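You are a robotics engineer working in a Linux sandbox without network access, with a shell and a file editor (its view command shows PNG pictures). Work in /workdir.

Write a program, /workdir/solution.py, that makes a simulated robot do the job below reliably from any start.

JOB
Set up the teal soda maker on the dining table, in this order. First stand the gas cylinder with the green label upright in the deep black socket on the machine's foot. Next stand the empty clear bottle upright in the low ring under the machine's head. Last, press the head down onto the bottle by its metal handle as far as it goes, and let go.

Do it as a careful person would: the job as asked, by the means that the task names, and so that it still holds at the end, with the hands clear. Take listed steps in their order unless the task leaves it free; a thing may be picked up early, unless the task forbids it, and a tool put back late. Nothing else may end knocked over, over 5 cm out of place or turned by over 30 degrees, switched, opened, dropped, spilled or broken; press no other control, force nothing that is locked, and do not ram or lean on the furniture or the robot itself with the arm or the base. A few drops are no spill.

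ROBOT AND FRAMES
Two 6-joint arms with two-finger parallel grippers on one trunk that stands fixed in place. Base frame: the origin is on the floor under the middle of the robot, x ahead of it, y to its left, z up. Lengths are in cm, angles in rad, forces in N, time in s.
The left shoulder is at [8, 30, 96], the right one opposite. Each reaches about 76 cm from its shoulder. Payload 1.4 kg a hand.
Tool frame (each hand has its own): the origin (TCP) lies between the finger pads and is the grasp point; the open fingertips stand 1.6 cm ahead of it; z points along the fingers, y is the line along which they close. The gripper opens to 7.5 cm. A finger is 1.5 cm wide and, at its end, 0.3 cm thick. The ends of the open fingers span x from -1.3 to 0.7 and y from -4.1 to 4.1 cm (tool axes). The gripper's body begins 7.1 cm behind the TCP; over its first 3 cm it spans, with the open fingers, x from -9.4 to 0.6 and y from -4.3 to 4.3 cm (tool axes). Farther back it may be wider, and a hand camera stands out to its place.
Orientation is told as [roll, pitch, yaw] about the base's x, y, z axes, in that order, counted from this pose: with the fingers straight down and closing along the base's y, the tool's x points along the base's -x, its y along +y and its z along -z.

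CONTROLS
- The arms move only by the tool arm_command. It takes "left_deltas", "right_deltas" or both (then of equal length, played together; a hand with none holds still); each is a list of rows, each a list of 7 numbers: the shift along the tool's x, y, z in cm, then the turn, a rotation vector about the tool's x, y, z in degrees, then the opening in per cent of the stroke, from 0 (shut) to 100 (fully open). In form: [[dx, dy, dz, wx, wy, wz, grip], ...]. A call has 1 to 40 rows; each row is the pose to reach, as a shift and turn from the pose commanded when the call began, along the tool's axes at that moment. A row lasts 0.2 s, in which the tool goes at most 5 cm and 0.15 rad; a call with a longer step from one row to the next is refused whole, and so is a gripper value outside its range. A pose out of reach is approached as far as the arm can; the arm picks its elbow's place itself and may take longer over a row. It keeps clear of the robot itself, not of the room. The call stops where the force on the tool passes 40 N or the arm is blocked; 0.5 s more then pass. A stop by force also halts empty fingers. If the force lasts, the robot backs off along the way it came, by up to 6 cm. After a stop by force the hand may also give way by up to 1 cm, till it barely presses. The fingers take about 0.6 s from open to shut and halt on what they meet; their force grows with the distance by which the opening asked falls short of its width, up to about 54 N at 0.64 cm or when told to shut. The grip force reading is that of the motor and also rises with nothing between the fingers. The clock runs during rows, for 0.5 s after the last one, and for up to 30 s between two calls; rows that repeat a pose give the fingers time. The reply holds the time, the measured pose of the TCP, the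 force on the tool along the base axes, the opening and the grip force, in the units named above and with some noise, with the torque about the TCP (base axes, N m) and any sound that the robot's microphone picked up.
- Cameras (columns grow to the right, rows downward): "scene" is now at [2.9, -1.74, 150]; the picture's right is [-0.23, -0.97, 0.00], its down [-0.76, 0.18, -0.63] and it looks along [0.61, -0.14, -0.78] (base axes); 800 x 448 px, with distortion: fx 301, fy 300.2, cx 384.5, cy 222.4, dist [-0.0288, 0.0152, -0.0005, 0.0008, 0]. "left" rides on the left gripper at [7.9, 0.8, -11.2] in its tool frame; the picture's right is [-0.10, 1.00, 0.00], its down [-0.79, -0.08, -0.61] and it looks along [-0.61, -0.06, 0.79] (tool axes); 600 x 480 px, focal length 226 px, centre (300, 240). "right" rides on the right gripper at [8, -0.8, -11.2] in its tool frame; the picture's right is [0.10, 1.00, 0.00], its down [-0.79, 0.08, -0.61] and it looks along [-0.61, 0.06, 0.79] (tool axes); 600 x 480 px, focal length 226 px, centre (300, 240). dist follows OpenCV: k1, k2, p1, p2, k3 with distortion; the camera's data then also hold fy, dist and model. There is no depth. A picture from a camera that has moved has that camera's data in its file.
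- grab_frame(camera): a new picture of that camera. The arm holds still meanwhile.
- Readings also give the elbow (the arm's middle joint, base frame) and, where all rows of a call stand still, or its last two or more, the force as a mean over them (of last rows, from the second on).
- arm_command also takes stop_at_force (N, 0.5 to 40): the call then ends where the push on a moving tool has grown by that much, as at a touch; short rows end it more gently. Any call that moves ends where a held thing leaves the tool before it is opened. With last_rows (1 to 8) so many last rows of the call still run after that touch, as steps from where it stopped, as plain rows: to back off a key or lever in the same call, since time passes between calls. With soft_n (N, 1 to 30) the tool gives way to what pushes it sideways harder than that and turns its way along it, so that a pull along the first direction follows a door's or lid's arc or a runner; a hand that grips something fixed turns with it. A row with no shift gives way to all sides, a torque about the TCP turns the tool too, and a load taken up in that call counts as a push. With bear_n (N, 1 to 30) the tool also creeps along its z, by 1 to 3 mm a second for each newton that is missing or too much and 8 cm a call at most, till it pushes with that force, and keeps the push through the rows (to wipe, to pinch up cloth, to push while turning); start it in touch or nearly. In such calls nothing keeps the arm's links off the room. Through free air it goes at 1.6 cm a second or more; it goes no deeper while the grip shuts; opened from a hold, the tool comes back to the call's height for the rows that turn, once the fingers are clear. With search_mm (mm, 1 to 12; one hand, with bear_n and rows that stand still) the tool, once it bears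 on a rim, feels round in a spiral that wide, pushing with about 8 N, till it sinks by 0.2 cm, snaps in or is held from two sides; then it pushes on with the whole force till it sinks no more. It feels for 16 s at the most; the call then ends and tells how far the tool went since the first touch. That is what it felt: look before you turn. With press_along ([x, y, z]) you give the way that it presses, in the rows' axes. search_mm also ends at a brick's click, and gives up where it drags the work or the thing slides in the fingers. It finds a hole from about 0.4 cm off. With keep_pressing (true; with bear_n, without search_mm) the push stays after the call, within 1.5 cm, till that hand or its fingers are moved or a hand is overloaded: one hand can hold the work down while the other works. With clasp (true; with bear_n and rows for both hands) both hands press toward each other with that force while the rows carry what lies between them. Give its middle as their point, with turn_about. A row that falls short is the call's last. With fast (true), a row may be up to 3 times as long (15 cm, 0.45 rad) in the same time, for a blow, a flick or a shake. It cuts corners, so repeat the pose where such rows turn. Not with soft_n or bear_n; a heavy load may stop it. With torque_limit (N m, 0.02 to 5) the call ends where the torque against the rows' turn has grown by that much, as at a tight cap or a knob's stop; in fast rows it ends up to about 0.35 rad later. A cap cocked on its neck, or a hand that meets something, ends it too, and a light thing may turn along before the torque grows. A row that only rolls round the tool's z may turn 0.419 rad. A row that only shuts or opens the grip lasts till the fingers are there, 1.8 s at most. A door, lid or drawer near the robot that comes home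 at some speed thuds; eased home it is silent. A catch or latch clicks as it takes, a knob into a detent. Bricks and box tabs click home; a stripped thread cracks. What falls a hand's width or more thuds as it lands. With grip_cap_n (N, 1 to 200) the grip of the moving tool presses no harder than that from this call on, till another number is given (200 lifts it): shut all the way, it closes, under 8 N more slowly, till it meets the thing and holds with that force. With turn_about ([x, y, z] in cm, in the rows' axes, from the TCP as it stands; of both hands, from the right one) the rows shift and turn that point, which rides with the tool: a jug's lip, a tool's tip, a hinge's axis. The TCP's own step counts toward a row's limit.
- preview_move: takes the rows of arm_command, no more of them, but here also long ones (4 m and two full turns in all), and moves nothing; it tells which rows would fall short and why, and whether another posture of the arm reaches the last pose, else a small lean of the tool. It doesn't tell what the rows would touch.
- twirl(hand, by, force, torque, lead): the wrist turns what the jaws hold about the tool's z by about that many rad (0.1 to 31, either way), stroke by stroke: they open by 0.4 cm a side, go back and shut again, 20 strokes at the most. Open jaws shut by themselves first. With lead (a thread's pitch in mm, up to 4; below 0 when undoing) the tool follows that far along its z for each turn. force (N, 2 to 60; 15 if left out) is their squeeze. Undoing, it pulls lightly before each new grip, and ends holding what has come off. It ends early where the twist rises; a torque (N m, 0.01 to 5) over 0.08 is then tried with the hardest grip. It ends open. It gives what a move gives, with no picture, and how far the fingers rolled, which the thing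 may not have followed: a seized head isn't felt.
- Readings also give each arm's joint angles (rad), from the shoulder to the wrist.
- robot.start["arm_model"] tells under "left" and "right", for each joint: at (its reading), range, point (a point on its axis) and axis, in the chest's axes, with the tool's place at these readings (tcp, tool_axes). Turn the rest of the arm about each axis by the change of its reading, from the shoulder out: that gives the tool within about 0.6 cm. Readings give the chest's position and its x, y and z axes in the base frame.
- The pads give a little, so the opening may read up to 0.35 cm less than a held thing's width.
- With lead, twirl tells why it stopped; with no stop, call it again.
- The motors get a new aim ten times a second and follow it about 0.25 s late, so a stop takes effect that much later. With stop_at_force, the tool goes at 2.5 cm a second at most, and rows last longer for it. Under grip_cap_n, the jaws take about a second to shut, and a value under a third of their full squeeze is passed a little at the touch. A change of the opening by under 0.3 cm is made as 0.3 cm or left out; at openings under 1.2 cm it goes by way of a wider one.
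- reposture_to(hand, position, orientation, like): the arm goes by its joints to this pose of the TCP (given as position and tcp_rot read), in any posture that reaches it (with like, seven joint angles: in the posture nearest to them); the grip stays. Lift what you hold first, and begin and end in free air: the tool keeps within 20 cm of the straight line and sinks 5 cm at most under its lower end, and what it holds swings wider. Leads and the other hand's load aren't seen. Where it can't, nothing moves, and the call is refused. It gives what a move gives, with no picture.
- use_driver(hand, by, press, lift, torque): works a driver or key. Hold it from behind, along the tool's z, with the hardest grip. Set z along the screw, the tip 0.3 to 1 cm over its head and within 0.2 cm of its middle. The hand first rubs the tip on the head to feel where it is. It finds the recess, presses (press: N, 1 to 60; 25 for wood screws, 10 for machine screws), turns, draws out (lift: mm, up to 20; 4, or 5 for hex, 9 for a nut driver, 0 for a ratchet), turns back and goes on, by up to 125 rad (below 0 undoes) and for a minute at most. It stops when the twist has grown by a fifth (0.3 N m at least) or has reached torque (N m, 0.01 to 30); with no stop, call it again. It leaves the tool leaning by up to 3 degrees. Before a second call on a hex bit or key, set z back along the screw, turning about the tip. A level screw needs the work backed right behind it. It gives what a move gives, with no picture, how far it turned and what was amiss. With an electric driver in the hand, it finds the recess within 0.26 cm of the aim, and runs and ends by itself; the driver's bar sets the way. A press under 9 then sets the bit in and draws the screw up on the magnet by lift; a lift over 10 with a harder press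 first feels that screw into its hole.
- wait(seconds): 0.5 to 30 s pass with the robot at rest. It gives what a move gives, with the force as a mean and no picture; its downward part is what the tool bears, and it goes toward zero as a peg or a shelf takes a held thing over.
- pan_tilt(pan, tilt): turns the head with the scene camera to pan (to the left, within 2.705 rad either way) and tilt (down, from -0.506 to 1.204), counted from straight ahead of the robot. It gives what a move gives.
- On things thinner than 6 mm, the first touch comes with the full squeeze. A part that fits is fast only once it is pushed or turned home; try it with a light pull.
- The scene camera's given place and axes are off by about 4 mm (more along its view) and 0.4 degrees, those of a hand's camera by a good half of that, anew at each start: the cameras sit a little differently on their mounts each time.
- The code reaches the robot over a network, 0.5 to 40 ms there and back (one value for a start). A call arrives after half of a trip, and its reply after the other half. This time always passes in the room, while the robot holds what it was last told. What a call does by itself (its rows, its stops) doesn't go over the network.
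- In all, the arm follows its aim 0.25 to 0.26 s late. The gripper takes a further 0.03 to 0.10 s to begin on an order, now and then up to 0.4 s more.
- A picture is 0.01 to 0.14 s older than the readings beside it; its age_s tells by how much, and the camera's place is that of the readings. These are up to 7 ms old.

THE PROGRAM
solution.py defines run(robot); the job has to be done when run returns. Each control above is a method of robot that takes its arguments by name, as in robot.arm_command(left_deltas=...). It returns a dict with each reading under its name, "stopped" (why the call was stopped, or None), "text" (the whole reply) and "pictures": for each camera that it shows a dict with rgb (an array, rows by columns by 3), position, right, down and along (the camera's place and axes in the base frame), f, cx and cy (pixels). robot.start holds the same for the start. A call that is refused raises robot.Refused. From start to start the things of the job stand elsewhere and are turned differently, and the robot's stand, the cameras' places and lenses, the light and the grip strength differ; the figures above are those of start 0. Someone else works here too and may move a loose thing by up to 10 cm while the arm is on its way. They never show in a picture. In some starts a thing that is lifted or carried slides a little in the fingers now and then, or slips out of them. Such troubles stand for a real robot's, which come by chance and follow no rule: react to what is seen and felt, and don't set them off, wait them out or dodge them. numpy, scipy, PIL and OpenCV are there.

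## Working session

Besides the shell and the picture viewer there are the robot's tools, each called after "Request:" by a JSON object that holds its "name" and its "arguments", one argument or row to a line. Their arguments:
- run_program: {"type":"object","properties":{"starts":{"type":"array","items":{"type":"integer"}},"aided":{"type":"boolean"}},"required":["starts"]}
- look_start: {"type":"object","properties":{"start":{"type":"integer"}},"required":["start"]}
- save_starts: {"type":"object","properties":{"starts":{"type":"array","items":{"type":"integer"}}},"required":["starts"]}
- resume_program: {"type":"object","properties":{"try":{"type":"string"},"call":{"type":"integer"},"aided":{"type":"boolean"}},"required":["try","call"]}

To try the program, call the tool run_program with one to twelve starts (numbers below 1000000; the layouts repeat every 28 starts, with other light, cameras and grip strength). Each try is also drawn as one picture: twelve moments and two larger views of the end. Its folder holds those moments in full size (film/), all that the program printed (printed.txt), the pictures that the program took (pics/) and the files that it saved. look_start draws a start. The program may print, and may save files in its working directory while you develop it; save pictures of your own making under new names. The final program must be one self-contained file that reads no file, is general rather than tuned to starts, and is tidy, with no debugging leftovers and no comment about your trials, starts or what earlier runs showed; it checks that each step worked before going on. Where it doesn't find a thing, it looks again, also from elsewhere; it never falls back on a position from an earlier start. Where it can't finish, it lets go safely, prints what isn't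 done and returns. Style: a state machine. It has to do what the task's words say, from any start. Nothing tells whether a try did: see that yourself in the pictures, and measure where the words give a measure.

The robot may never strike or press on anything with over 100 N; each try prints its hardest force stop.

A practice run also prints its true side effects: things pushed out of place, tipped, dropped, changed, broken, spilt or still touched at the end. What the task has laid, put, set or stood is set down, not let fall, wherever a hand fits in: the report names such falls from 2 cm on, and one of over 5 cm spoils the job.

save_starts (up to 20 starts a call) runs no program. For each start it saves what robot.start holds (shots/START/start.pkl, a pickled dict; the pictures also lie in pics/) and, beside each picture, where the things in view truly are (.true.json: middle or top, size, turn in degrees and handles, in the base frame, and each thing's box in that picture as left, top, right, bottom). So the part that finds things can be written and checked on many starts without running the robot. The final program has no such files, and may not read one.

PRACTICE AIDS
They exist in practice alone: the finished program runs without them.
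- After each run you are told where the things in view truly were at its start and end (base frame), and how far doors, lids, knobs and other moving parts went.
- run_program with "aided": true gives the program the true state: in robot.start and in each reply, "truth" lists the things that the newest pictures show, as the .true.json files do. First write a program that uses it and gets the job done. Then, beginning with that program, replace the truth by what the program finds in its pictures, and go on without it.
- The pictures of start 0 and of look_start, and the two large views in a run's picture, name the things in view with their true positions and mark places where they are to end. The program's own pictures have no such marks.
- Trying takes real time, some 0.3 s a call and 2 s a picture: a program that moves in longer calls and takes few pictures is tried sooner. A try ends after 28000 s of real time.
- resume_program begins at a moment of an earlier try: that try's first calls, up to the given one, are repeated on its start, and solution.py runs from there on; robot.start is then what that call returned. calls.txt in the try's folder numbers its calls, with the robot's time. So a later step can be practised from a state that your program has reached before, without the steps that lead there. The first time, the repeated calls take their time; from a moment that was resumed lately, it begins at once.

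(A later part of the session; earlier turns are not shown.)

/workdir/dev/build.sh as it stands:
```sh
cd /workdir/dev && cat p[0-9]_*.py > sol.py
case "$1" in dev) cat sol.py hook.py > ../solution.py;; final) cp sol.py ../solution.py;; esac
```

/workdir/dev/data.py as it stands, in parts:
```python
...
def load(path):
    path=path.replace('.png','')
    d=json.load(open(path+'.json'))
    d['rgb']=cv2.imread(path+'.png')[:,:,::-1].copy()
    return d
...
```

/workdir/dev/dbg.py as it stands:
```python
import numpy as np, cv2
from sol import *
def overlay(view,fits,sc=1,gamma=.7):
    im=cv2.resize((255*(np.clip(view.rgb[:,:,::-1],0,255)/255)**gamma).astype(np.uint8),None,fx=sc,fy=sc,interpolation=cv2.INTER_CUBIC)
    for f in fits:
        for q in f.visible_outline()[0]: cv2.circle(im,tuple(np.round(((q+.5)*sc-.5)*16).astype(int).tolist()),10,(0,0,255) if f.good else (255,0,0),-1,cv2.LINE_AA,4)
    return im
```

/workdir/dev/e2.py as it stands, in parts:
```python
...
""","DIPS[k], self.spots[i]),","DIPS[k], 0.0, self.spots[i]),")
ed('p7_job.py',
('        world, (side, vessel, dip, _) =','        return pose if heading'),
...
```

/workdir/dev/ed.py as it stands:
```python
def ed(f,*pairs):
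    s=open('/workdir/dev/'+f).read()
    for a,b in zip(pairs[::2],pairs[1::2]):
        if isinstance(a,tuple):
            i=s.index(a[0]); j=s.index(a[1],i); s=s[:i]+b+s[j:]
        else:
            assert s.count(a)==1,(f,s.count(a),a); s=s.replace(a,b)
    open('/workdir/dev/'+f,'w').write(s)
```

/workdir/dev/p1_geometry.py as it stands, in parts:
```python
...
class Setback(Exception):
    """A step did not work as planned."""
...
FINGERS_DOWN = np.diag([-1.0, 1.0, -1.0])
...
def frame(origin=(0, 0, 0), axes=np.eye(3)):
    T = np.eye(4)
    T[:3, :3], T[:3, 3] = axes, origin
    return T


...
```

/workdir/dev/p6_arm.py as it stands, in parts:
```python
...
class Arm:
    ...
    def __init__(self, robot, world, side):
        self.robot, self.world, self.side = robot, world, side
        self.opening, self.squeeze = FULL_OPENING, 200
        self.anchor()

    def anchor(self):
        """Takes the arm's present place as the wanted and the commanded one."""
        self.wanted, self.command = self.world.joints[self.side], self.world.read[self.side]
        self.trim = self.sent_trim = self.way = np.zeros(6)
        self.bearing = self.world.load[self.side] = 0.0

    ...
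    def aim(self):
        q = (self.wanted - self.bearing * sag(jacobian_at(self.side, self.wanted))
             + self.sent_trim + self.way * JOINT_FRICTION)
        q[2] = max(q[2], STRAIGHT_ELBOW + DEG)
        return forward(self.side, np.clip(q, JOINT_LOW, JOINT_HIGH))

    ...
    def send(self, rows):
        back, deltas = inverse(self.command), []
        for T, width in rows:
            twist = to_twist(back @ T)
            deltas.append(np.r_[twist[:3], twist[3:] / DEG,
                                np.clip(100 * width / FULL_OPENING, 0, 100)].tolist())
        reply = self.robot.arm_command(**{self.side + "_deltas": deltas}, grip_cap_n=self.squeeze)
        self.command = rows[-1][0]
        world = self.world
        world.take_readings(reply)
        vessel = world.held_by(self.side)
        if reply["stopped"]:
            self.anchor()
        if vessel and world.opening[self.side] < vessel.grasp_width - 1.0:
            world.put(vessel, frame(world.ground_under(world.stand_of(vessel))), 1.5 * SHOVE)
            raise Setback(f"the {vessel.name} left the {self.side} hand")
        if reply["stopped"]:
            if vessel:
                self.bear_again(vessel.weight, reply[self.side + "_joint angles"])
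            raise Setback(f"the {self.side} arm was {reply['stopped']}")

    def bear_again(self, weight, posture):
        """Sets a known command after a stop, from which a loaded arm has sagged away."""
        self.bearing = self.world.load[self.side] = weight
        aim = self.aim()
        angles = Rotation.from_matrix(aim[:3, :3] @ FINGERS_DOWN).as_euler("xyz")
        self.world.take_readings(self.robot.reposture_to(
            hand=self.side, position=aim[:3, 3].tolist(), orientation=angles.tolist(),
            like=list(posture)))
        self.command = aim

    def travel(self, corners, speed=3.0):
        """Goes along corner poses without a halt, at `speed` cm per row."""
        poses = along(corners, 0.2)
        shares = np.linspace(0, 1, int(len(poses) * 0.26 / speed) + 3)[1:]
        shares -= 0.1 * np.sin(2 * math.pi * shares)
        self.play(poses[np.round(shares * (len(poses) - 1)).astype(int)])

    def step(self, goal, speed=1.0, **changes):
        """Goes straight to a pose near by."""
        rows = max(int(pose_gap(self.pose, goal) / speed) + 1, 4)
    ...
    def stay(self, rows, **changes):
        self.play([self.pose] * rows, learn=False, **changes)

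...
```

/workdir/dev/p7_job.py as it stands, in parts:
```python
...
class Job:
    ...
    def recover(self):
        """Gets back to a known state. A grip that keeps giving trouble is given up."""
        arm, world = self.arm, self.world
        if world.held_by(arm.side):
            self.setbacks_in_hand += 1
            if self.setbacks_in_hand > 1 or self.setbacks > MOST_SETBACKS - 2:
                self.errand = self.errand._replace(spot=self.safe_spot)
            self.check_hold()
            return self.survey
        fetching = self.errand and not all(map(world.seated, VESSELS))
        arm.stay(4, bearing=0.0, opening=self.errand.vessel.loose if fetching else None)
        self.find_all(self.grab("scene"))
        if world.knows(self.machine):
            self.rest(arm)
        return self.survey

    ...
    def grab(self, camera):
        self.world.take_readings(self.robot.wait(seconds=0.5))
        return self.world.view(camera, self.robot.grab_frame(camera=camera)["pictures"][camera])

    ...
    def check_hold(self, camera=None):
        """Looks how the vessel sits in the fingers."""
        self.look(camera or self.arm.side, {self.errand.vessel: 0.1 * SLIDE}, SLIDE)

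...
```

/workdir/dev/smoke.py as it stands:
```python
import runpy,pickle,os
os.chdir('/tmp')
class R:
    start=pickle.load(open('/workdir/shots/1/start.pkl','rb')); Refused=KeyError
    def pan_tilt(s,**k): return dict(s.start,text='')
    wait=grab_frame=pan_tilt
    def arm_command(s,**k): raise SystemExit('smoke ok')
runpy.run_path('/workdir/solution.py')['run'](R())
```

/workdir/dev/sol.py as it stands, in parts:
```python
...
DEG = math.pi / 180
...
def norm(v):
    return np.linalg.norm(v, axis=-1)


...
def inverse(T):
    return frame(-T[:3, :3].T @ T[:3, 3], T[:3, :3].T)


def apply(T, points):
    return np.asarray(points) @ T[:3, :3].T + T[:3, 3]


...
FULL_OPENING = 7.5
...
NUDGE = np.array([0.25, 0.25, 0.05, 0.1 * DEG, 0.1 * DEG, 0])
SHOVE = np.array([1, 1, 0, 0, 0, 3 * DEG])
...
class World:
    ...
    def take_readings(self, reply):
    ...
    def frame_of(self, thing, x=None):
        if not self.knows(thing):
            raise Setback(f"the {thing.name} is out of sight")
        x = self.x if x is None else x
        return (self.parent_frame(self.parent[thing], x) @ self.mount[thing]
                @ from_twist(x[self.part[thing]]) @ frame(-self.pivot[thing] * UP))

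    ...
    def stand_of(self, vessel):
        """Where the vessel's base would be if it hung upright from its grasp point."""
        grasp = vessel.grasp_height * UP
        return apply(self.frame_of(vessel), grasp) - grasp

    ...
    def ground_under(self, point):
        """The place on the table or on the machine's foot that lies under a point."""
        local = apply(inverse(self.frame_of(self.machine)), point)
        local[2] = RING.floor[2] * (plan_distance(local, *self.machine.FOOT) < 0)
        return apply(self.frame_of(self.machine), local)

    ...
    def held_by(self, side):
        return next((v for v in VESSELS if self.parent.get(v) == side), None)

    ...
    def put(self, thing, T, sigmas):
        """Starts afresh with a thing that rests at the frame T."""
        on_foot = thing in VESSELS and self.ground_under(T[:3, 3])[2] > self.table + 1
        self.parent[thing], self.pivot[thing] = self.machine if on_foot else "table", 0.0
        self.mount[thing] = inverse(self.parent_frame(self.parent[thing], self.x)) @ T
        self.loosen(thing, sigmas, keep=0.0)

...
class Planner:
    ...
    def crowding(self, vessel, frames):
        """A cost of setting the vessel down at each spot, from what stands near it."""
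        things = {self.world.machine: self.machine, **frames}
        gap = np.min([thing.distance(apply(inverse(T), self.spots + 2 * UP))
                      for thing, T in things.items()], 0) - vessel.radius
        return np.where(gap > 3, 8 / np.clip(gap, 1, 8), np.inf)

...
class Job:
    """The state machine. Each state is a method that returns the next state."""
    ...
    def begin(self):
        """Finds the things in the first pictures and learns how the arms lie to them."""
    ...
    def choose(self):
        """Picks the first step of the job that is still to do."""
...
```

```bash
cd /workdir/dev; python - <<'E'
from ed import ed
ed('p6_arm.py',
 ("        self.command = rows[-1][0]\n        world = self.world\n", "    def travel("),
'''        self.command = rows[-1][0]
        self.take_reply(reply)
        if reply["stopped"]:
            vessel = self.world.held_by(self.side)
            if vessel:
                self.bear_again(vessel.weight, reply[self.side + "_joint angles"])
            raise Setback(f"the {self.side} arm was {reply['stopped']}")

    def take_reply(self, reply):
        self.world.take_readings(reply)
        if reply["stopped"]:
            self.anchor()
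        self.check_grip(reply["stopped"] or "")

    def check_grip(self, stop_reason=""):
        """Fails if the vessel that the hand held is no longer between its fingers."""
        world = self.world
        vessel = world.held_by(self.side)
        if vessel and ("left the tool" in stop_reason
                       or world.opening[self.side] < vessel.grasp_width - 1.0):
            world.put(vessel, frame(world.ground_under(world.stand_of(vessel))), 1.5 * SHOVE)
            raise Setback(f"the {vessel.name} left the {self.side} hand")

    def bear_again(self, weight, posture):
        """Sets a known command after a stop, from which a loaded arm has sagged away."""
        self.bearing = self.world.load[self.side] = weight
        self.command = self.aim()
        angles = Rotation.from_matrix(self.command[:3, :3] @ FINGERS_DOWN).as_euler("xyz")
        self.take_reply(self.robot.reposture_to(
            hand=self.side, position=self.command[:3, 3].tolist(), orientation=angles.tolist(),
            like=list(posture)))

''')
E
grep -h -B3 -A4 "XX.*left the \(left\|right\) hand" ../runs/0{13,14,16,18,19}_*/log.txt | grep "^    m\|XX\|^stopped\|^--" | sed 's/  */ /g' | sed 's/ lag \[[^]]*\]//' | cut -c1-130
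```

```text
stopped in row 4 (left hand): the held thing left the tool; the commanded pose is now the measured one
 m 24 l 4 [ 32. -9. 105.] err [ 0.16 -0.13 1.07] b1.3 w 0.0 Fz 0.1 T [-25. -8.6 0. ] 0
 XX Setback('the bottle left the left hand')
 m 25 l 4 [ 32.1 -8.9 105. ] err [ 0.03 0.02 -0. ] b0.0 w 6.0 Fz -0.2 T [-25. -8.6 0. ] 0
--
stopped in row 1 (right hand): the held thing left the tool; the commanded pose is now the measured one
 m 108 r 4 [ 76.5 -13.2 109.9] err [ 0.95 0.12 14.71] b9.3 w 0.0 Fz -0.7 T [ 18.1 -14.1 0. ] 0
 XX Setback('the gas cylinder left the right hand')
 m 109 r 4 [ 76.5 -13.1 109.9] err [-0.01 0.08 0.01] b0.0 w 7.5 Fz 1.0 T [ 18.1 -14.1 0. ] 0
--
stopped in row 3 (left hand): the held thing left the tool; the commanded pose is now the measured one
 m 277 l 3 [ 59.1 17.8 106.8] err [-0.08 0.68 1. ] b1.3 w 0.0 Fz 0.5 T [ 1.9 19. 0. ] 0
 XX Setback('the bottle left the left hand')
 m 278 l 4 [ 59.1 17.8 106.8] err [ 0. -0.04 -0. ] b0.0 w 6.0 Fz -0.4 T [ 1.9 19.1 0. ] 0
--
stopped in row 4 (right hand): the held thing left the tool; the commanded pose is now the measured one
 m 88 r 4 [ 72.3 -12.8 108.7] err [ 2.22 0.44 14.14] b9.3 w 0.0 Fz -0.4 T [ 17.4 -14.5 0. ] 0
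 XX Setback('the gas cylinder left the right hand')
 m 89 r 4 [ 72.3 -12.8 108.7] err [-0. -0. 0.] b0.0 w 7.5 Fz -0.9 T [ 17.4 -14.5 0. ] 0
--
stopped in row 4 (right hand): the held thing left the tool; the commanded pose is now the measured one
 m 114 r 4 [ 75.9 -13.9 109.3] err [ 1.16 0.04 14.99] b9.3 w 0.0 Fz 0.7 T [ 17.3 -14.8 0. ] 0
 XX Setback('the gas cylinder left the right hand')
 m 115 r 4 [ 75.9 -13.9 109.3] err [-0. 0.01 -0.01] b0.0 w 7.47 Fz 0.8 T [ 17.3 -14.8 0. ] 0
--
stopped in row 3 (right hand): the held thing left the tool; the commanded pose is now the measured one
 m 172 r 3 [ 39.8 -1.2 106.2] err [1.64 1.5 7.83] b9.3 w 0.0 Fz -0.1 T [-20.1 -5.3 0. ] 0
 XX Setback('the gas cylinder left the right hand')
 m 173 r 4 [ 39.8 -1.2 106.2] err [ 0.03 -0.05 -0.04] b0.0 w 7.5 Fz -0.1 T [-20.1 -5.3 0. ] 0
--
stopped in row 4 (right hand): the held thing left the tool; the commanded pose is now the measured one
 m 90 r 4 [ 77. -18.2 110.7] err [ 0.92 0.14 15.41] b9.3 w 0.0 Fz 0.7 T [ 18.5 -14. 0. ] 0
 XX Setback('the gas cylinder left the right hand')
 m 91 r 4 [ 77. -18.2 110.7] err [ 0. -0.01 0.01] b0.0 w 7.5 Fz -0.2 T [ 18.5 -14. 0. ] 0
--
stopped in row 5 (left hand): the held thing left the tool; the commanded pose is now the measured one
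 m 31 l 5 [ 32.5 -4. 103.2] err [-0.42 -1.18 0.89] b1.3 w 0.0 Fz 0.6 T [-26.4 -7.5 0. ] 0
 XX Setback('the bottle left the left hand')
 m 32 l 4 [ 32.5 -4. 103.2] err [ 0. -0. -0.] b0.0 w 6.01 Fz 0.9 T [-26.4 -7.5 0. ] 0
--
stopped in row 4 (right hand): the held thing left the tool; the commanded pose is now the measured one
 m 78 r 4 [ 75.6 -13.2 112.8] err [ 0.36 0.14 17.07] b9.3 w 0.0 Fz 0.1 T [ 18.3 -14.1 0. ] 0
 XX Setback('the gas cylinder left the right hand')
 m 79 r 4 [ 75.6 -13.2 112.8] err [-0. -0.02 -0.01] b0.0 w 7.47 Fz 0.6 T [ 18.3 -14.1 0. ] 0
--
stopped in row 4 (right hand): the held thing left the tool; the commanded pose is now the measured one
 m 152 r 4 [ 76.4 -7.7 111.2] err [ 0.14 0.07 15.79] b9.3 w 0.0 Fz -1.4 T [ 18.5 -14.1 0. ] 0
 XX Setback('the gas cylinder left the right hand')
 m 153 r 4 [ 76.4 -7.7 111.2] err [ 0.02 -0.03 0.01] b0.0 w 7.5 Fz 0.1 T [ 18.5 -14.1 0. ] 0
--
stopped in row 1 (right hand): the held thing left the tool; the commanded pose is now the measured one
 m 197 r 4 [ 75.2 -8.3 112.9] err [-0.32 -0.33 16.84] b9.3 w 0.0 Fz -0.2 T [ 19. -14.2 0. ] 0
 XX Setback('the gas cylinder left the right hand')
 m 198 r 4 [ 75.2 -8.3 112.9] err [ 0.01 -0.02 -0.01] b0.0 w 7.48 Fz 0.5 T [ 19. -14.2 0. ] 0
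--
stopped in row 4 (right hand): the held thing left the tool; the commanded pose is now the measured one
 m 84 r 4 [ 76.7 -13.3 110. ] err [ 0.86 0.17 15.24] b9.3 w 0.0 Fz -1.4 T [ 18.6 -14.2 0. ] 0
 XX Setback('the gas cylinder left the right hand')
 m 85 r 4 [ 76.7 -13.3 110. ] err [-0.01 0.02 -0.01] b0.0 w 7.51 Fz -1.2 T [ 18.6 -14.2 0. ] 0
--
stopped in row 5 (right hand): the held thing left the tool; the commanded pose is now the measured one
 m 109 r 5 [ 36.6 6.8 105. ] err [1.32 1.47 9.33] b9.3 w 0.0 Fz 0.5 T [-22.6 -1.8 0. ] 0
 XX Setback('the gas cylinder left the right hand')
 m 110 r 4 [ 36.6 6.8 105. ] err [-0.03 0.02 -0. ] b0.0 w 7.49 Fz -0.1 T [-22.6 -1.8 0. ] 0
--
stopped in row 4 (right hand): the held thing left the tool; the commanded pose is now the measured one
 m 258 r 4 [ 71.9 -20.8 105.4] err [ 2.5 0.2 13.12] b9.3 w 0.0 Fz 0.2 T [ 5.2 -17.1 0. ] 0
 XX Setback('the gas cylinder left the right hand')
 m 259 r 4 [ 71.9 -20.8 105.4] err [-0. -0.02 -0. ] b0.0 w 7.5 Fz -0.7 T [ 5.2 -17.1 0. ] 0
--
stopped in row 4 (left hand): the held thing left the tool; the commanded pose is now the measured one
 m 31 l 4 [ 41.5 -5.8 100.9] err [ 0.08 -0.28 1.05] b1.3 w 1.92 Fz 0.0 T [-23.6 -3.3 0. ] 0
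 XX Setback('the bottle left the left hand')
 m 32 l 4 [ 41.5 -5.8 100.8] err [-0.03 -0.03 -0.02] b0.0 w 6.04 Fz 0.0 T [-23.5 -3.4 0. ] 0
--
stopped in row 4 (left hand): the held thing left the tool; the commanded pose is now the measured one
 m 200 l 4 [ 62.4 12. 101.1] err [-0.22 0.52 1.68] b1.3 w 0.07 Fz -1.1 T [-3.8 19.2 0. ] 0
 XX Setback('the bottle left the left hand')
 m 201 l 4 [ 62.4 12. 101.1] err [-0.01 -0.01 -0.01] b0.0 w 5.98 Fz -0.6 T [-3.8 19.2 0. ] 0
--
 m 93 r 11 [ 82.1 -19.4 100.3] err [-0.14 -0.16 2.61] b9.3 w 0.0 Fz 2.7 T [ 18.6 -14.2 0. ] 0
 XX Setback('the gas cylinder left the right hand')
 m 94 r 4 [ 81. -19.2 99.3] err [-1.24 -0.05 1.65] b0.0 w 7.5 Fz 10.8 T [ 18.2 -16.1 0.2] 9
```

```bash
cd /workdir/dev; python - <<'E'
from ed import ed
ed('p6_arm.py',
 '''        self.opening, self.squeeze = FULL_OPENING, 200
        self.anchor()
''','''        self.command, self.opening, self.squeeze = world.read[side], FULL_OPENING, 200
        self.anchor()
''',
 '''        """Takes the arm's present place as the wanted and the commanded one."""
        self.wanted, self.command = self.world.joints[self.side], self.world.read[self.side]
''','''        """Takes the arm's present place, without a load, as the wanted one."""
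        self.wanted = self.world.joints[self.side]
''',
 '''        if reply["stopped"]:
            self.anchor()
        self.check_grip(reply["stopped"] or "")

    def check_grip(self, stop_reason=""):
        """Fails if the vessel that the hand held is no longer between its fingers."""
        world = self.world
        vessel = world.held_by(self.side)
        if vessel and ("left the tool" in stop_reason
                       or world.opening[self.side] < vessel.grasp_width - 1.0):
''','''        vessel = world.held_by(self.side)
        if reply["stopped"]:
            self.command = world.read[self.side]
            self.anchor()
        if vessel and ("left the tool" in (reply["stopped"] or "")
                       or world.opening[self.side] < vessel.grasp_width - 1.0):
            self.anchor()
''',
 '''    def take_reply(self, reply):
        self.world.take_readings(reply)
''','''    def take_reply(self, reply):
        """Takes in readings. Fails if the held vessel is no longer between the fingers."""
        world = self.world
        world.take_readings(reply)
''')
ed('p7_job.py',
 "        self.world.take_readings(self.robot.wait(seconds=0.5))\n", "        self.arm.take_reply(self.robot.wait(seconds=0.5))\n",
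 '''                self.errand = self.errand._replace(spot=self.safe_spot)
            self.check_hold()
''','''                self.errand = self.errand._replace(spot=self.safe_spot)
            arm.stay(4, opening=0.0)
            self.check_hold()
''')
E
sed -n 10,100p p6_arm.py; sh build.sh dev; python smoke.py
```

```text
    that the hand bears, by their friction in the way that they last moved, and by a trim that
    is learnt from the readings.
    """

    def __init__(self, robot, world, side):
        self.robot, self.world, self.side = robot, world, side
        self.command, self.opening, self.squeeze = world.read[side], FULL_OPENING, 200
        self.anchor()

    def anchor(self):
        """Takes the arm's present place, without a load, as the wanted one."""
        self.wanted = self.world.joints[self.side]
        self.trim = self.sent_trim = self.way = np.zeros(6)
        self.bearing = self.world.load[self.side] = 0.0

    @property
    def pose(self):
        """The true pose that the hand is told to hold."""
        return to_pose(self.world.tool(self.side, q=self.wanted))

    def aim(self):
        q = (self.wanted - self.bearing * sag(jacobian_at(self.side, self.wanted))
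             + self.sent_trim + self.way * JOINT_FRICTION)
        q[2] = max(q[2], STRAIGHT_ELBOW + DEG)
        return forward(self.side, np.clip(q, JOINT_LOW, JOINT_HIGH))

    def lag(self):
        """How far the joints lag, less that part of it which hardly shows at the tool."""
        motions = jacobian_at(self.side, self.wanted) * [1, 1, 1, 15, 15, 15]
        weights = motions @ motions.T
        lag = self.wanted - self.world.joints[self.side]
        return np.clip(np.linalg.solve(weights + 9 * np.eye(6), weights @ lag), -3 * DEG, 3 * DEG)

    def play(self, poses, bearing=None, opening=None, learn=True):
        """Goes through poses, one per row, and eases over to a new bearing and opening.
        Unless the hand touches something, what it then lags is learnt for the next move."""
        def eased(old, new):
            return np.linspace(old, old if new is None else new, len(poses) + 1)[1:]

        rows, last = [], self.command
        reached = self.wanted - learn * self.lag()
        for pose, self.bearing, self.opening, self.sent_trim in zip(
                poses, eased(self.bearing, bearing), eased(self.opening, opening),
                eased(self.sent_trim, self.trim)):
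            self.wanted = self.world.readings_for(self.side, from_pose(pose))
            moves = np.abs(self.wanted - reached) > 0.2 * DEG
            self.way = np.clip(self.way + moves * np.sign(self.wanted - reached), -1, 1)
            reached = np.where(moves & (self.way != 0), self.wanted, reached)
            twist = to_twist(inverse(last) @ self.aim())
            parts = int(max(norm(twist[:3]) / 4.5, norm(twist[3:]) / 0.13)) + 1
            rows += [(last @ from_twist(twist * (k + 1) / parts), self.opening)
                     for k in range(parts)]
            last = rows[-1][0]
        self.world.load[self.side] = self.bearing
        for first in range(0, len(rows), 40):
            self.send(rows[first:first + 40])
        if learn:
            self.trim = np.clip(self.trim + 0.7 * self.lag(), -6 * DEG, 6 * DEG)

    def send(self, rows):
        back, deltas = inverse(self.command), []
        for T, width in rows:
            twist = to_twist(back @ T)
            deltas.append(np.r_[twist[:3], twist[3:] / DEG,
                                np.clip(100 * width / FULL_OPENING, 0, 100)].tolist())
        reply = self.robot.arm_command(**{self.side + "_deltas": deltas}, grip_cap_n=self.squeeze)
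        self.command = rows[-1][0]
        self.take_reply(reply)
        if reply["stopped"]:
            vessel = self.world.held_by(self.side)
            if vessel:
                self.bear_again(vessel.weight, reply[self.side + "_joint angles"])
            raise Setback(f"the {self.side} arm was {reply['stopped']}")

    def take_reply(self, reply):
        """Takes in readings. Fails if the held vessel is no longer between the fingers."""
        world = self.world
        world.take_readings(reply)
        vessel = world.held_by(self.side)
        if reply["stopped"]:
            self.command = world.read[self.side]
            self.anchor()
        if vessel and ("left the tool" in (reply["stopped"] or "")
                       or world.opening[self.side] < vessel.grasp_width - 1.0):
            self.anchor()
            world.put(vessel, frame(world.ground_under(world.stand_of(vessel))), 1.5 * SHOVE)
            raise Setback(f"the {vessel.name} left the {self.side} hand")

    def bear_again(self, weight, posture):
        """Sets a known command after a stop, from which a loaded arm has sagged away."""
        self.bearing = self.world.load[self.side] = weightsmoke ok
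```

Request:
{"name": "run_program", "arguments": {
  "starts": [69,181,209,105,106,107,108,109],
  "aided": true
}}

```text
start 69: the program ran to its end; ended at 387 s after 304 calls; force stops 0; side effects: none; picture: runs/020_start69/film.png
truly, at the start (base frame, cm): gas cylinder middle [81.9, -18.0, 88.5], turned -90.0 degrees; gas cylinder bay top [54.8, -4.0, 78.2], turned 180.0 degrees; soda bottle middle [37.8, -11.9, 88.5], turned -105.0 degrees; soda bottle seat top [70.5, -4.0, 78.2], turned 180.0 degrees; soda maker head middle [62.7, -3.2, 118.7], slid to 0.09 (shut 0.0, open 13.1); soda maker middle [63.0, -4.0, 99.7], turned 180.0 degrees
truly, at the end (base frame, cm): gas cylinder middle [54.8, -4.0, 90.7], turned -129.0 degrees; gas cylinder bay top [54.8, -4.0, 78.2], turned -180.0 degrees; soda bottle middle [70.8, -3.4, 90.7], turned -99.0 degrees; soda bottle seat top [70.5, -4.0, 78.2], turned -180.0 degrees; soda maker head middle [62.7, -3.2, 105.7], slid to 13.1 (shut 0.0, open 13.1); soda maker middle [63.0, -4.0, 99.7], turned -180.0 degrees; fizz key middle [70.5, -3.6, 107.9], slid to -0.0 (shut 0.0, open 0.3)
truly, parts that move: soda maker head slides from 0 (shut) to 131 (open) mm: 0.9 at the start, 0.9 to 131 on the way, 131 at the end; fizz key slides from 0 (shut) to 3 (open) mm: -0 at the start, -0 to -0 on the way, -0 at the end
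Done.
calls 304 cpu 46 grasps 3 slide 13.0

start 181: the program ran to its end; ended at 561 s after 396 calls; force stops 0; side effects: none; picture: runs/020_start181/film.png
truly, at the start (base frame, cm): gas cylinder middle [81.9, -18.0, 88.5], turned -90.0 degrees; gas cylinder bay top [54.8, -4.0, 78.2], turned 180.0 degrees; soda bottle middle [37.8, -11.9, 88.5], turned -105.0 degrees; soda bottle seat top [70.5, -4.0, 78.2], turned 180.0 degrees; soda maker head middle [62.7, -3.2, 118.7], slid to 0.09 (shut 0.0, open 13.1); soda maker middle [63.0, -4.0, 99.7], turned 180.0 degrees
truly, at the end (base frame, cm): gas cylinder middle [55.0, -3.8, 90.7], turned -134.0 degrees; gas cylinder bay top [54.8, -4.0, 78.2], turned 180.0 degrees; soda bottle middle [70.2, -3.4, 90.7], turned -101.0 degrees; soda bottle seat top [70.5, -4.0, 78.2], turned 180.0 degrees; soda maker head middle [62.7, -3.2, 105.7], slid to 13.1 (shut 0.0, open 13.1); soda maker middle [63.0, -4.0, 99.7], turned 180.0 degrees; fizz key middle [70.5, -3.6, 107.9], slid to -0.0 (shut 0.0, open 0.3)
truly, parts that move: soda maker head slides from 0 (shut) to 131 (open) mm: 0.9 at the start, 0.9 to 131 on the way, 131 at the end; fizz key slides from 0 (shut) to 3 (open) mm: -0 at the start, -0 to -0 on the way, -0 at the end
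lift: the gas cylinder left the right hand
lift: the bottle left the left hand
Done.
calls 396 cpu 143 grasps 6 slide 13.0

start 209: the program ran to its end; ended at 476 s after 336 calls; force stops 0; side effects: none; picture: runs/020_start209/film.png
truly, at the start (base frame, cm): gas cylinder middle [81.9, -18.0, 88.5], turned -90.0 degrees; gas cylinder bay top [54.8, -4.0, 78.2], turned 180.0 degrees; soda bottle middle [37.8, -11.9, 88.5], turned -105.0 degrees; soda bottle seat top [70.5, -4.0, 78.2], turned 180.0 degrees; soda maker head middle [62.7, -3.2, 118.7], slid to 0.09 (shut 0.0, open 13.1); soda maker middle [63.0, -4.0, 99.7], turned 180.0 degrees
truly, at the end (base frame, cm): gas cylinder middle [54.9, -4.0, 90.7], turned -135.0 degrees; gas cylinder bay top [54.8, -4.0, 78.2], turned 180.0 degrees; soda bottle middle [70.8, -4.1, 90.7], turned -104.0 degrees; soda bottle seat top [70.5, -4.0, 78.2], turned 180.0 degrees; soda maker head middle [62.7, -3.2, 105.7], slid to 13.1 (shut 0.0, open 13.1); soda maker middle [63.0, -4.0, 99.7], turned 180.0 degrees; fizz key middle [70.5, -3.6, 107.9], slid to -0.0 (shut 0.0, open 0.3)
truly, parts that move: soda maker head slides from 0 (shut) to 131 (open) mm: 0.9 at the start, 0.9 to 131 on the way, 131 at the end; fizz key slides from 0 (shut) to 3 (open) mm: -0 at the start, -0 to -0 on the way, -0 at the end
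Done.
calls 336 cpu 129 grasps 4 slide 13.0

start 105: the program ran to its end; ended at 380 s after 293 calls; force stops 0; side effects: none; picture: runs/020_start105/film.png
truly, at the start (base frame, cm): gas cylinder middle [76.9, -13.0, 88.5], turned -90.0 degrees; gas cylinder bay top [49.8, 1.0, 78.2], turned 180.0 degrees; soda bottle middle [36.6, -5.0, 88.5], turned 76.0 degrees; soda maker head middle [57.7, 1.8, 118.7], slid to 0.09 (shut 0.0, open 13.1); soda maker middle [58.0, 1.0, 99.7], turned 180.0 degrees
truly, at the end (base frame, cm): gas cylinder middle [50.1, 0.8, 90.7], turned -130.0 degrees; gas cylinder bay top [49.8, 1.0, 78.2], turned -180.0 degrees; soda bottle middle [65.5, 1.5, 90.7], turned 55.0 degrees; soda bottle seat top [65.5, 1.0, 78.2], turned -180.0 degrees; soda maker head middle [57.7, 1.8, 105.7], slid to 13.1 (shut 0.0, open 13.1); soda maker middle [58.0, 1.0, 99.7], turned -180.0 degrees; fizz key middle [65.5, 1.4, 107.9], slid to -0.0 (shut 0.0, open 0.3)
truly, parts that move: soda maker head slides from 0 (shut) to 131 (open) mm: 0.9 at the start, 0.9 to 131 on the way, 131 at the end; fizz key slides from 0 (shut) to 3 (open) mm: -0 at the start, -0 to -0 on the way, -0 at the end
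Done.
calls 293 cpu 44 grasps 3 slide 13.0

start 106: the program ran to its end; ended at 397 s after 318 calls; force stops 0; side effects: none; picture: runs/020_start106/film.png
truly, at the start (base frame, cm): gas cylinder middle [76.9, -8.0, 88.5], turned -90.0 degrees; gas cylinder bay top [49.8, 6.0, 78.2], turned 180.0 degrees; soda bottle middle [36.9, -10.0, 88.5], turned -70.0 degrees; soda maker head middle [57.7, 6.8, 118.7], slid to 0.09 (shut 0.0, open 13.1); soda maker middle [58.0, 6.0, 99.7], turned 180.0 degrees
truly, at the end (base frame, cm): gas cylinder middle [50.1, 6.0, 90.7], turned -91.0 degrees; gas cylinder bay top [49.8, 6.0, 78.2], turned 180.0 degrees; soda bottle middle [64.8, 6.0, 90.7], turned -100.0 degrees; soda bottle seat top [65.5, 6.0, 78.2], turned 180.0 degrees; soda maker head middle [57.7, 6.8, 105.7], slid to 13.1 (shut 0.0, open 13.1); soda maker middle [58.0, 6.0, 99.7], turned 180.0 degrees; fizz key middle [65.5, 6.4, 107.9], slid to -0.0 (shut 0.0, open 0.3)
truly, parts that move: soda maker head slides from 0 (shut) to 131 (open) mm: 0.9 at the start, 0.9 to 131 on the way, 131 at the end; fizz key slides from 0 (shut) to 3 (open) mm: -0 at the start, -0 to -0 on the way, -0 at the end
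carry: the gas cylinder left the right hand
Done.
calls 318 cpu 51 grasps 4 slide 13.0

start 107: the program ran to its end; ended at 400 s after 316 calls; force stops 0; side effects: none; picture: runs/020_start107/film.png
truly, at the start (base frame, cm): gas cylinder middle [76.9, -13.0, 88.5], turned -90.0 degrees; gas cylinder bay top [49.8, 1.0, 78.2], turned 180.0 degrees; soda bottle middle [37.0, -11.0, 88.5], turned 103.0 degrees; soda bottle seat top [65.5, 1.0, 78.2], turned 180.0 degrees; soda maker head middle [57.7, 1.8, 118.7], slid to 0.09 (shut 0.0, open 13.1); soda maker middle [58.0, 1.0, 99.7], turned 180.0 degrees
truly, at the end (base frame, cm): gas cylinder middle [49.7, 1.0, 90.7], turned -61.0 degrees; gas cylinder bay top [49.8, 1.0, 78.2], turned -180.0 degrees; soda bottle middle [65.7, 1.6, 90.7], turned 80.0 degrees; soda bottle seat top [65.5, 1.0, 78.2], turned -180.0 degrees; soda maker head middle [57.7, 1.8, 105.7], slid to 13.1 (shut 0.0, open 13.1); soda maker middle [58.0, 1.0, 99.7], turned -180.0 degrees; fizz key middle [65.5, 1.4, 107.9], slid to -0.0 (shut 0.0, open 0.3)
truly, parts that move: soda maker head slides from 0 (shut) to 131 (open) mm: 0.9 at the start, 0.9 to 131 on the way, 131 at the end; fizz key slides from 0 (shut) to 3 (open) mm: -0 at the start, -0 to -0 on the way, -0 at the end
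Done.
calls 316 cpu 50 grasps 4 slide 13.0

start 108: the program ran to its end; ended at 366 s after 287 calls; force stops 0; side effects: none; picture: runs/020_start108/film.png
truly, at the start (base frame, cm): gas cylinder middle [76.9, -13.0, 88.5], turned -90.0 degrees; gas cylinder bay top [49.8, 1.0, 78.2], turned 180.0 degrees; soda bottle middle [30.1, -16.8, 88.5], turned -43.0 degrees; soda maker head middle [57.7, 1.8, 118.7], slid to 0.09 (shut 0.0, open 13.1); soda maker middle [58.0, 1.0, 99.7], turned 180.0 degrees
truly, at the end (base frame, cm): gas cylinder middle [50.1, 0.6, 90.7], turned -132.0 degrees; gas cylinder bay top [49.8, 1.0, 78.2], turned -180.0 degrees; soda bottle middle [65.0, 0.7, 90.7], turned -50.0 degrees; soda bottle seat top [65.5, 1.0, 78.2], turned -180.0 degrees; soda maker head middle [57.7, 1.8, 105.7], slid to 13.1 (shut 0.0, open 13.1); soda maker middle [58.0, 1.0, 99.7], turned -180.0 degrees; fizz key middle [65.5, 1.4, 107.9], slid to -0.0 (shut 0.0, open 0.3)
truly, parts that move: soda maker head slides from 0 (shut) to 131 (open) mm: 0.9 at the start, 0.9 to 131 on the way, 131 at the end; fizz key slides from 0 (shut) to 3 (open) mm: -0 at the start, -0 to -0 on the way, -0 at the end
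Done.
calls 287 cpu 43 grasps 3 slide 13.0

start 109: the program ran to its end; ended at 436 s after 337 calls; force stops 0; side effects: none; picture: runs/020_start109/film.png
truly, at the start (base frame, cm): gas cylinder middle [76.9, -8.0, 88.5], turned -90.0 degrees; gas cylinder bay top [49.8, 6.0, 78.2], turned 180.0 degrees; soda bottle middle [32.3, -10.7, 88.5], turned 111.0 degrees; soda maker head middle [57.7, 6.8, 118.7], slid to 0.09 (shut 0.0, open 13.1); soda maker middle [58.0, 6.0, 99.7], turned 180.0 degrees
truly, at the end (base frame, cm): gas cylinder middle [49.9, 5.9, 90.7], turned -101.0 degrees; gas cylinder bay top [49.8, 6.0, 78.2], turned -180.0 degrees; soda bottle middle [65.6, 6.0, 90.7], turned 96.0 degrees; soda bottle seat top [65.5, 6.0, 78.2], turned -180.0 degrees; soda maker head middle [57.7, 6.8, 105.7], slid to 13.1 (shut 0.0, open 13.1); soda maker middle [58.0, 6.0, 99.7], turned -180.0 degrees; fizz key middle [65.5, 6.4, 107.9], slid to -0.0 (shut 0.0, open 0.3)
truly, parts that move: soda maker head slides from 0 (shut) to 131 (open) mm: 0.9 at the start, 0.9 to 131 on the way, 131 at the end; fizz key slides from 0 (shut) to 3 (open) mm: -0 at the start, -0 to -0 on the way, -0 at the end
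Done.
calls 337 cpu 53 grasps 4 slide 13.0
```

```bash
cd /workdir/dev; cp p[0-9]_*.py old/; for r in 020_start181 020_start209 019_start153 019_start100; do echo "--- $r"; grep "^== approach\|^== lift\|XX" ../runs/$r/log.txt | cut -c1-110; done
```

```text
--- 020_start181
== approach call 3 t 7.3 left bottle dip 15 [56.34 15.98 75.7 ]
== lift call 26 t 68.3
== approach call 63 t 112.7 right gas cylinder dip -8 [ 68.3  -20.04  75.7 ]
== lift call 85 t 170.1
== approach call 117 t 210.9 right gas cylinder dip 8 None
== lift call 138 t 238.5
  XX Setback('the gas cylinder left the right hand')
== approach call 147 t 252.2 left bottle dip 15 [68.34 15.96 75.7 ]
== lift call 168 t 280.7
  XX Setback('the bottle left the left hand')
== approach call 177 t 293.5 right gas cylinder dip 15 None
== lift call 196 t 318.2
== approach call 275 t 406.4 left bottle dip 0 None
== lift call 295 t 436.6
--- 020_start209
== approach call 3 t 6.9 left bottle dip 15 [58.43 16.13 76.19]
== lift call 24 t 65.6
== approach call 61 t 111.1 right gas cylinder dip -8 [ 67.53 -19.85  76.19]
== lift call 84 t 170.0
== approach call 115 t 209.3 right gas cylinder dip 15 None
== lift call 136 t 236.2
== approach call 223 t 334.0 left bottle dip 0 None
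== lift call 243 t 362.8
--- 019_start153
== approach call 3 t 6.7 left bottle dip 15 [56.77 16.6  76.12]
== lift call 27 t 69.0
== approach call 64 t 113.1 right gas cylinder dip -8 [ 68.81 -19.39  76.12]
== lift call 88 t 173.3
== approach call 122 t 216.6 right gas cylinder dip 15 None
== lift call 144 t 245.0
== approach call 214 t 321.1 left bottle dip -8 None
== lift call 235 t 351.8
--- 019_start100
== approach call 3 t 6.9 left bottle dip 15 [47.7  15.95 76.3 ]
== lift call 23 t 38.7
== approach call 61 t 85.1 left bottle dip 15 [59.69 15.85 76.3 ]
== lift call 82 t 113.9
== approach call 110 t 148.0 right gas cylinder dip 22 None
== lift call 131 t 176.1
== approach call 215 t 271.9 left bottle dip 8 None
== lift call 235 t 301.0
```

```bash
cd /workdir/dev; sed -n '/def next_errand/,/^def bare_spots/p' p5_plan.py; cat t15.py | head -40
```

```text
    def next_errand(self, vessel):
        """The next errand towards the vessel's holder. It may be to move the other one aside."""
        frames = self.world.standing(but=vessel)
        loose = [other for other in frames if not self.world.seated(other)]
        if not loose:
            return self.workable(vessel, frames)[0]
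        errand, balls = self.workable(vessel, {})
        other, base = loose[0], self.world.stand_of(loose[0])
        gaps = np.array([(other.distance(balls[:, :3] - spot) - balls[:, 3]).min()
                         for spot in (base, *self.spots)])
        if gaps[0] > 5:
            return errand
        return self.aside(other, gaps[1:]) or self.workable(vessel, frames)[0]

    def aside(self, vessel, gaps):
        """An errand that takes the vessel to a spot with a wide gap to the work, or None."""
        frames, base = self.world.standing(but=vessel), self.world.stand_of(vessel)
        floor = apply(self.machine, vessel.holder.floor)
        cost = (self.crowding(vessel, frames) + np.where(gaps > 3, 20 / np.clip(gaps, 1, 9), np.inf)
                + (norm(self.spots - base) + norm(self.spots - floor)) / 40)
        ways = []
        for side in SIDES:
            picks, puts = (self.grips(side, vessel, b, frames) for b in (base[None], self.spots))
            drops = self.grips(side, vessel, floor[None], frames, vessel.holder.leans)
            there = picks[0] + puts[0]
            risk = there.min(0) + cost + np.minimum((puts[0] + drops[0]).min(0), 60)
            for i in best_apart(-risk, self.spots, 3, 8.0):
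                k = there[:, i].argmin()
                ways.append((risk[i], (Errand(side, vessel, DIPS[k], 0.0, self.spots[i]),
                                       picks[1][k, 0], puts[1][k, i])))
        return next((leg[0] for risk, leg in sorted(ways, key=lambda way: way[0])
                     if np.isfinite(risk) and self.sweep([leg], frames) is not None), None)


def bare_spots(world, view):
# planner feasibility with moved vessels
from dbg import *
import pickle,time,sys, multiprocessing as mp
np.set_printoptions(precision=0,suppress=True,linewidth=200)
def one(a):
    s,vi,k=a; ves=VESSELS[vi]
    d=pickle.load(open(f'../shots/{s}/start.pkl','rb'))
    class R: start=d; Refused=KeyError
    j=Job(R); j.find_all(j.world.view('scene',d['pictures']['scene'])); w=j.world; M=w.frame_of(w.machine)
    p=w.stand_of(ves)+8*compass(k*math.pi/4); loc=apply(inverse(M),p)
    if w.machine.distance(loc[None]+2*UP)[0]<ves.radius+.5: return f'{s} {ves.name} {loc[:2]} touches'
    w.put(ves,frame(p),NUDGE); out=[]; t0=time.time()
    for n in range(6):
        try: st=j.choose()
        except Setback as e: out.append('FAIL'); break
        if st==j.reach_handle: break
        e=j.errand; out.append(e.side[0]+e.vessel.name[0]+str(round(e.dip/DEG))+('' if e.spot is None else '*')); w.put(e.vessel,frame(j.target),NUDGE)
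    return f'{s} {ves.name} {loc[:2]} {p[:2]} r{norm(p[:2]-HUB["right"][:2]):.0f} {out} {time.time()-t0:.0f}s'
if __name__=='__main__':
    with mp.Pool(2) as p:
        for l in p.imap(one,[(s,v,k) for s in map(int,sys.argv[1:]) for v in (0,1) for k in range(8)]): print(l,flush=True)
```

```bash
cd /workdir/runs; for r in 0{14,18,19,20}_*; do awk -v r=$r '/^== approach/{cur=$8 ($NF=="None"?"":"*"); spot=$0; sub(/.*dip/,"",spot)} /^== let_go/{s=s" "cur; if(cur~/\*/) s=s spot} END{print r, s}' $r/log.txt; done | sed 's/  */ /g' | cut -c1-150
```

```text
014_start13 bottle* 15 [58.02 16.12 76.3 ] gas* -8 [ 70.03 -19.88 76.3 ] gas bottle
014_start17 bottle* 15 [49.63 21.73 76. ] gas bottle
014_start20 bottle* 15 [66.73 26.92 76.34] gas* 8 [33.9 5.66 76.34] gas bottle
014_start21 bottle* 15 [53.19 20.81 75.84] gas bottle
014_start22 bottle* 15 [56.27 26.22 76.17] bottle* 15 [65.27 26.24 76.17] gas* 8 [47.28 23.21 76.17] gas bottle
014_start23 bottle* 15 [54.87 22.1 76.29] gas* 8 [33.99 3.96 76.29] gas bottle
014_start24 bottle* 15 [67.64 21.66 76.35] gas bottle
014_start25 bottle* 15 [70.35 26.27 76.31] gas bottle
014_start26 bottle* 15 [61.67 15.64 76.29] gas bottle
014_start27 bottle* 15 [52.28 20.66 76.37] gas bottle
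014_start41 bottle* 15 [57.88 16.07 76.08] gas* -8 [ 69.73 -19.98 76.08] gas bottle
018_start34 bottle* 15 [65.02 16.7 76.21] gas bottle
018_start37 bottle* 15 [56.81 21.64 75.94] bottle* 15 [65.81 21.64 75.94] gas* 15 [50.81 18.65 75.94] gas bottle
018_start38 bottle* 15 [52.94 21.22 75.84] gas bottle
018_start39 bottle* 15 [60.56 15.74 76.31] gas bottle
018_start40 bottle* 15 [65.04 26.19 76.36] gas bottle
018_start42 bottle* 15 [52.66 20.98 75.84] bottle* 15 [64.66 20.99 75.84] gas bottle
018_start43 bottle* 8 [70.95 28.75 75.9 ] bottle* 8 [77.34 30.79 75.9 ] gas bottle
018_start44 bottle* 15 [47.78 16.26 75.94] gas bottle
018_start69 bottle* 15 [57.8 15.76 75.96] gas* -8 [ 69.54 -20.33 75.96] gas bottle
018_start71 bottle* 15 [71.28 28.99 75.9 ] bottle* 8 [75.64 37.41 75.9 ] gas bottle
018_start97 bottle* 15 [55.26 16.08 76.19] gas bottle* 15 [64.26 16.07 76.19] gas bottle
018_start99 bottle* 15 [72.1 28.59 76.07] bottle* 8 [76.4 32.78 76.07] gas bottle
019_start100 bottle* 15 [47.7 15.95 76.3 ] bottle* 15 [59.69 15.85 76.3 ] gas bottle
019_start101 bottle* 15 [52.14 20.92 76.71] gas bottle
019_start102 bottle* 15 [68.09 26.48 75.94] gas* 8 [47.08 23.56 75.94] gas bottle
019_start103 bottle* 15 [58.01 16.66 76.51] gas bottle
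019_start104 bottle* 15 [61.18 26.29 76.16] gas* 8 [46.2 23.21 76.16] gas bottle
019_start125 bottle* 15 [57.68 15.88 76.33] gas bottle
019_start153 bottle* 15 [56.77 16.6 76.12] gas* -8 [ 68.81 -19.39 76.12] gas bottle
019_start69 bottle* 15 [69.8 15.67 75.96]
020_start105 bottle* 15 [52.55 21.87 76.14] gas bottle
020_start106 bottle* 15 [59.07 26.69 75.75] gas bottle
020_start107 bottle* 15 [55.71 20.99 76.26] gas* 8 [34.56 3.16 76.26] gas bottle
020_start108 bottle* 15 [52.71 20.84 76.07] gas bottle
020_start109 bottle* 15 [67.43 25.41 76.2 ] gas* 8 [46.42 22.48 76.2 ] gas bottle
020_start181 bottle* 15 [56.34 15.98 75.7 ] gas* -8 [ 68.3 -20.04 75.7 ] gas bottle
020_start209 bottle* 15 [58.43 16.13 76.19] gas* -8 [ 67.53 -19.85 76.19] gas bottle
020_start69 bottle* 15 [69.8 15.67 75.96] gas bottle
```

```bash
cd /workdir/dev; nproc; ls ../shots | tr '\n' ' '; cat dbg.py | head -20; cat > t19.py <<'E'
from dbg import *
import pickle,time,sys, multiprocessing as mp
np.set_printoptions(precision=0,suppress=True,linewidth=200)
def one(s):
    d=pickle.load(open(f'../shots/{s}/start.pkl','rb'))
    class R: start=d; Refused=KeyError
    j=Job(R); j.begin(); w=j.world; M=w.frame_of(w.machine); out=[]; t0=time.process_time()
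    for n in range(7):
        try: st=j.choose()
        except Setback as e: out.append('FAIL'); break
        if st==j.reach_handle: break
        e=j.errand; out.append(e.side[0]+e.vessel.name[0]+str(round(e.dip/DEG))+('' if e.spot is None else '*'+str(apply(inverse(M),e.spot)[:2]))); w.put(e.vessel,frame(j.target),NUDGE)
    return f'{s} {" ".join(out)} {time.process_time()-t0:.0f}s'
if __name__=='__main__':
    with mp.Pool(2) as p:
        for l in p.imap(one,list(map(int,sys.argv[1:]))): print(l,flush=True)
E
python - <<'E'
from ed import ed
ed('p5_plan.py','''        cost = (self.crowding(vessel, frames) + np.where(gaps > 3, 20 / np.clip(gaps, 1, 9), np.inf)
                + (norm(self.spots - base) + norm(self.spots - floor)) / 40)
''','''        cost = (np.where(gaps > 3, 50 / np.clip(gaps, 1, 14), np.inf) + self.crowding(vessel, frames)
                + (norm(self.spots - base) + norm(self.spots - floor)) / 40)
''')
E
cat p[0-9]_*.py > sol.py; OMP_NUM_THREADS=1 timeout 560 python t19.py $(seq 0 27)
```

```text
2
0 1 10 11 12 13 14 15 16 17 18 19 2 20 21 22 23 24 25 26 27 28 3 4 43 5 6 7 8 9 import numpy as np, cv2
from sol import *
def overlay(view,fits,sc=1,gamma=.7):
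    im=cv2.resize((255*(np.clip(view.rgb[:,:,::-1],0,255)/255)**gamma).astype(np.uint8),None,fx=sc,fy=sc,interpolation=cv2.INTER_CUBIC)
    for f in fits:
        for q in f.visible_outline()[0]: cv2.circle(im,tuple(np.round(((q+.5)*sc-.5)*16).astype(int).tolist()),10,(0,0,255) if f.good else (255,0,0),-1,cv2.LINE_AA,4)
    return im
0 lb15*[13. 20.] rg15*[-8. 17.] lg15 lb8 25s
1 lb15*[ 4. 20.] rg22 lb8 8s
2 lb15*[10. 20.] rg8*[-11.  17.] lg15 lb0 9s
3 lb15*[16. 20.] rg15 lb0 8s
4 lb15*[ 1. 20.] rg22 lb8 8s
5 lb15*[ 1. 20.] rg15 lb0 9s
6 lb15*[10. 20.] rg15 lb0 8s
7 lb15*[ 1. 20.] rg8 lb0 8s
8 lb15*[ 1. 20.] rg15 lb0 10s
9 lb15*[ 1. 20.] rg22 lb8 9s
10 lb15*[13. 20.] rg15 lb0 8s
11 lb15*[ 1. 20.] rg22 lb8 7s
12 lb15*[ 7. 20.] rg8*[-23.  -1.] lg15 lb0 8s
13 lb15*[ 4. 20.] rg-8*[  7. -16.] rg15 lb-8 83s
14 lb8*[ 1. 20.] rg15 lb0 8s
15 lb15*[-8. 26.] lg8 lb0 7s
16 lb15*[ 4. 20.] rg22 lb8 7s
17 lb15*[ 1. 20.] rg15 lb0 7s
18 lb15*[13. 20.] rg8 lb0 9s
19 lb15*[10. 20.] rg15 lb0 8s
20 lb15*[ 7. 20.] rg8*[-23.  -1.] lg15 lb0 8s
21 lb15*[ 4. 20.] rg15 lb0 9s
22 lb15*[ 1. 20.] rg8 lb0 8s
23 lb15*[ 1. 20.] rg15 lb0 7s
24 lb15*[16. 20.] rg15 lb0 8s
25 lb15*[10. 20.] rg8 lb0 8s
26 lb15*[10. 20.] rg15 lb0 8s
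27 lb15*[ 1. 20.] rg15 lb0 10s
```

```bash
cd /workdir/dev; python - <<'E'
from ed import ed
ed('p5_plan.py','''        cost = (np.where(gaps > 3, 50 / np.clip(gaps, 1, 14), np.inf) + self.crowding(vessel, frames)
                + (norm(self.spots - base) + norm(self.spots - floor)) / 40)
''','''        cost = (norm(self.spots - base) + norm(self.spots - floor)) / 40
        cost += self.crowding(vessel, frames) + np.where(gaps > 3, 50 / gaps.clip(1, 14), np.inf)
''')
E
sh build.sh dev; python smoke.py; awk 'length>100{print FILENAME": "FNR}' p*.py; OMP_NUM_THREADS=1 python t19.py 3 4
```

```text
3 lb15*[16. 20.] rg15 lb0 8s
4 lb15*[ 1. 20.] rg22 lb8 8ssmoke ok
```

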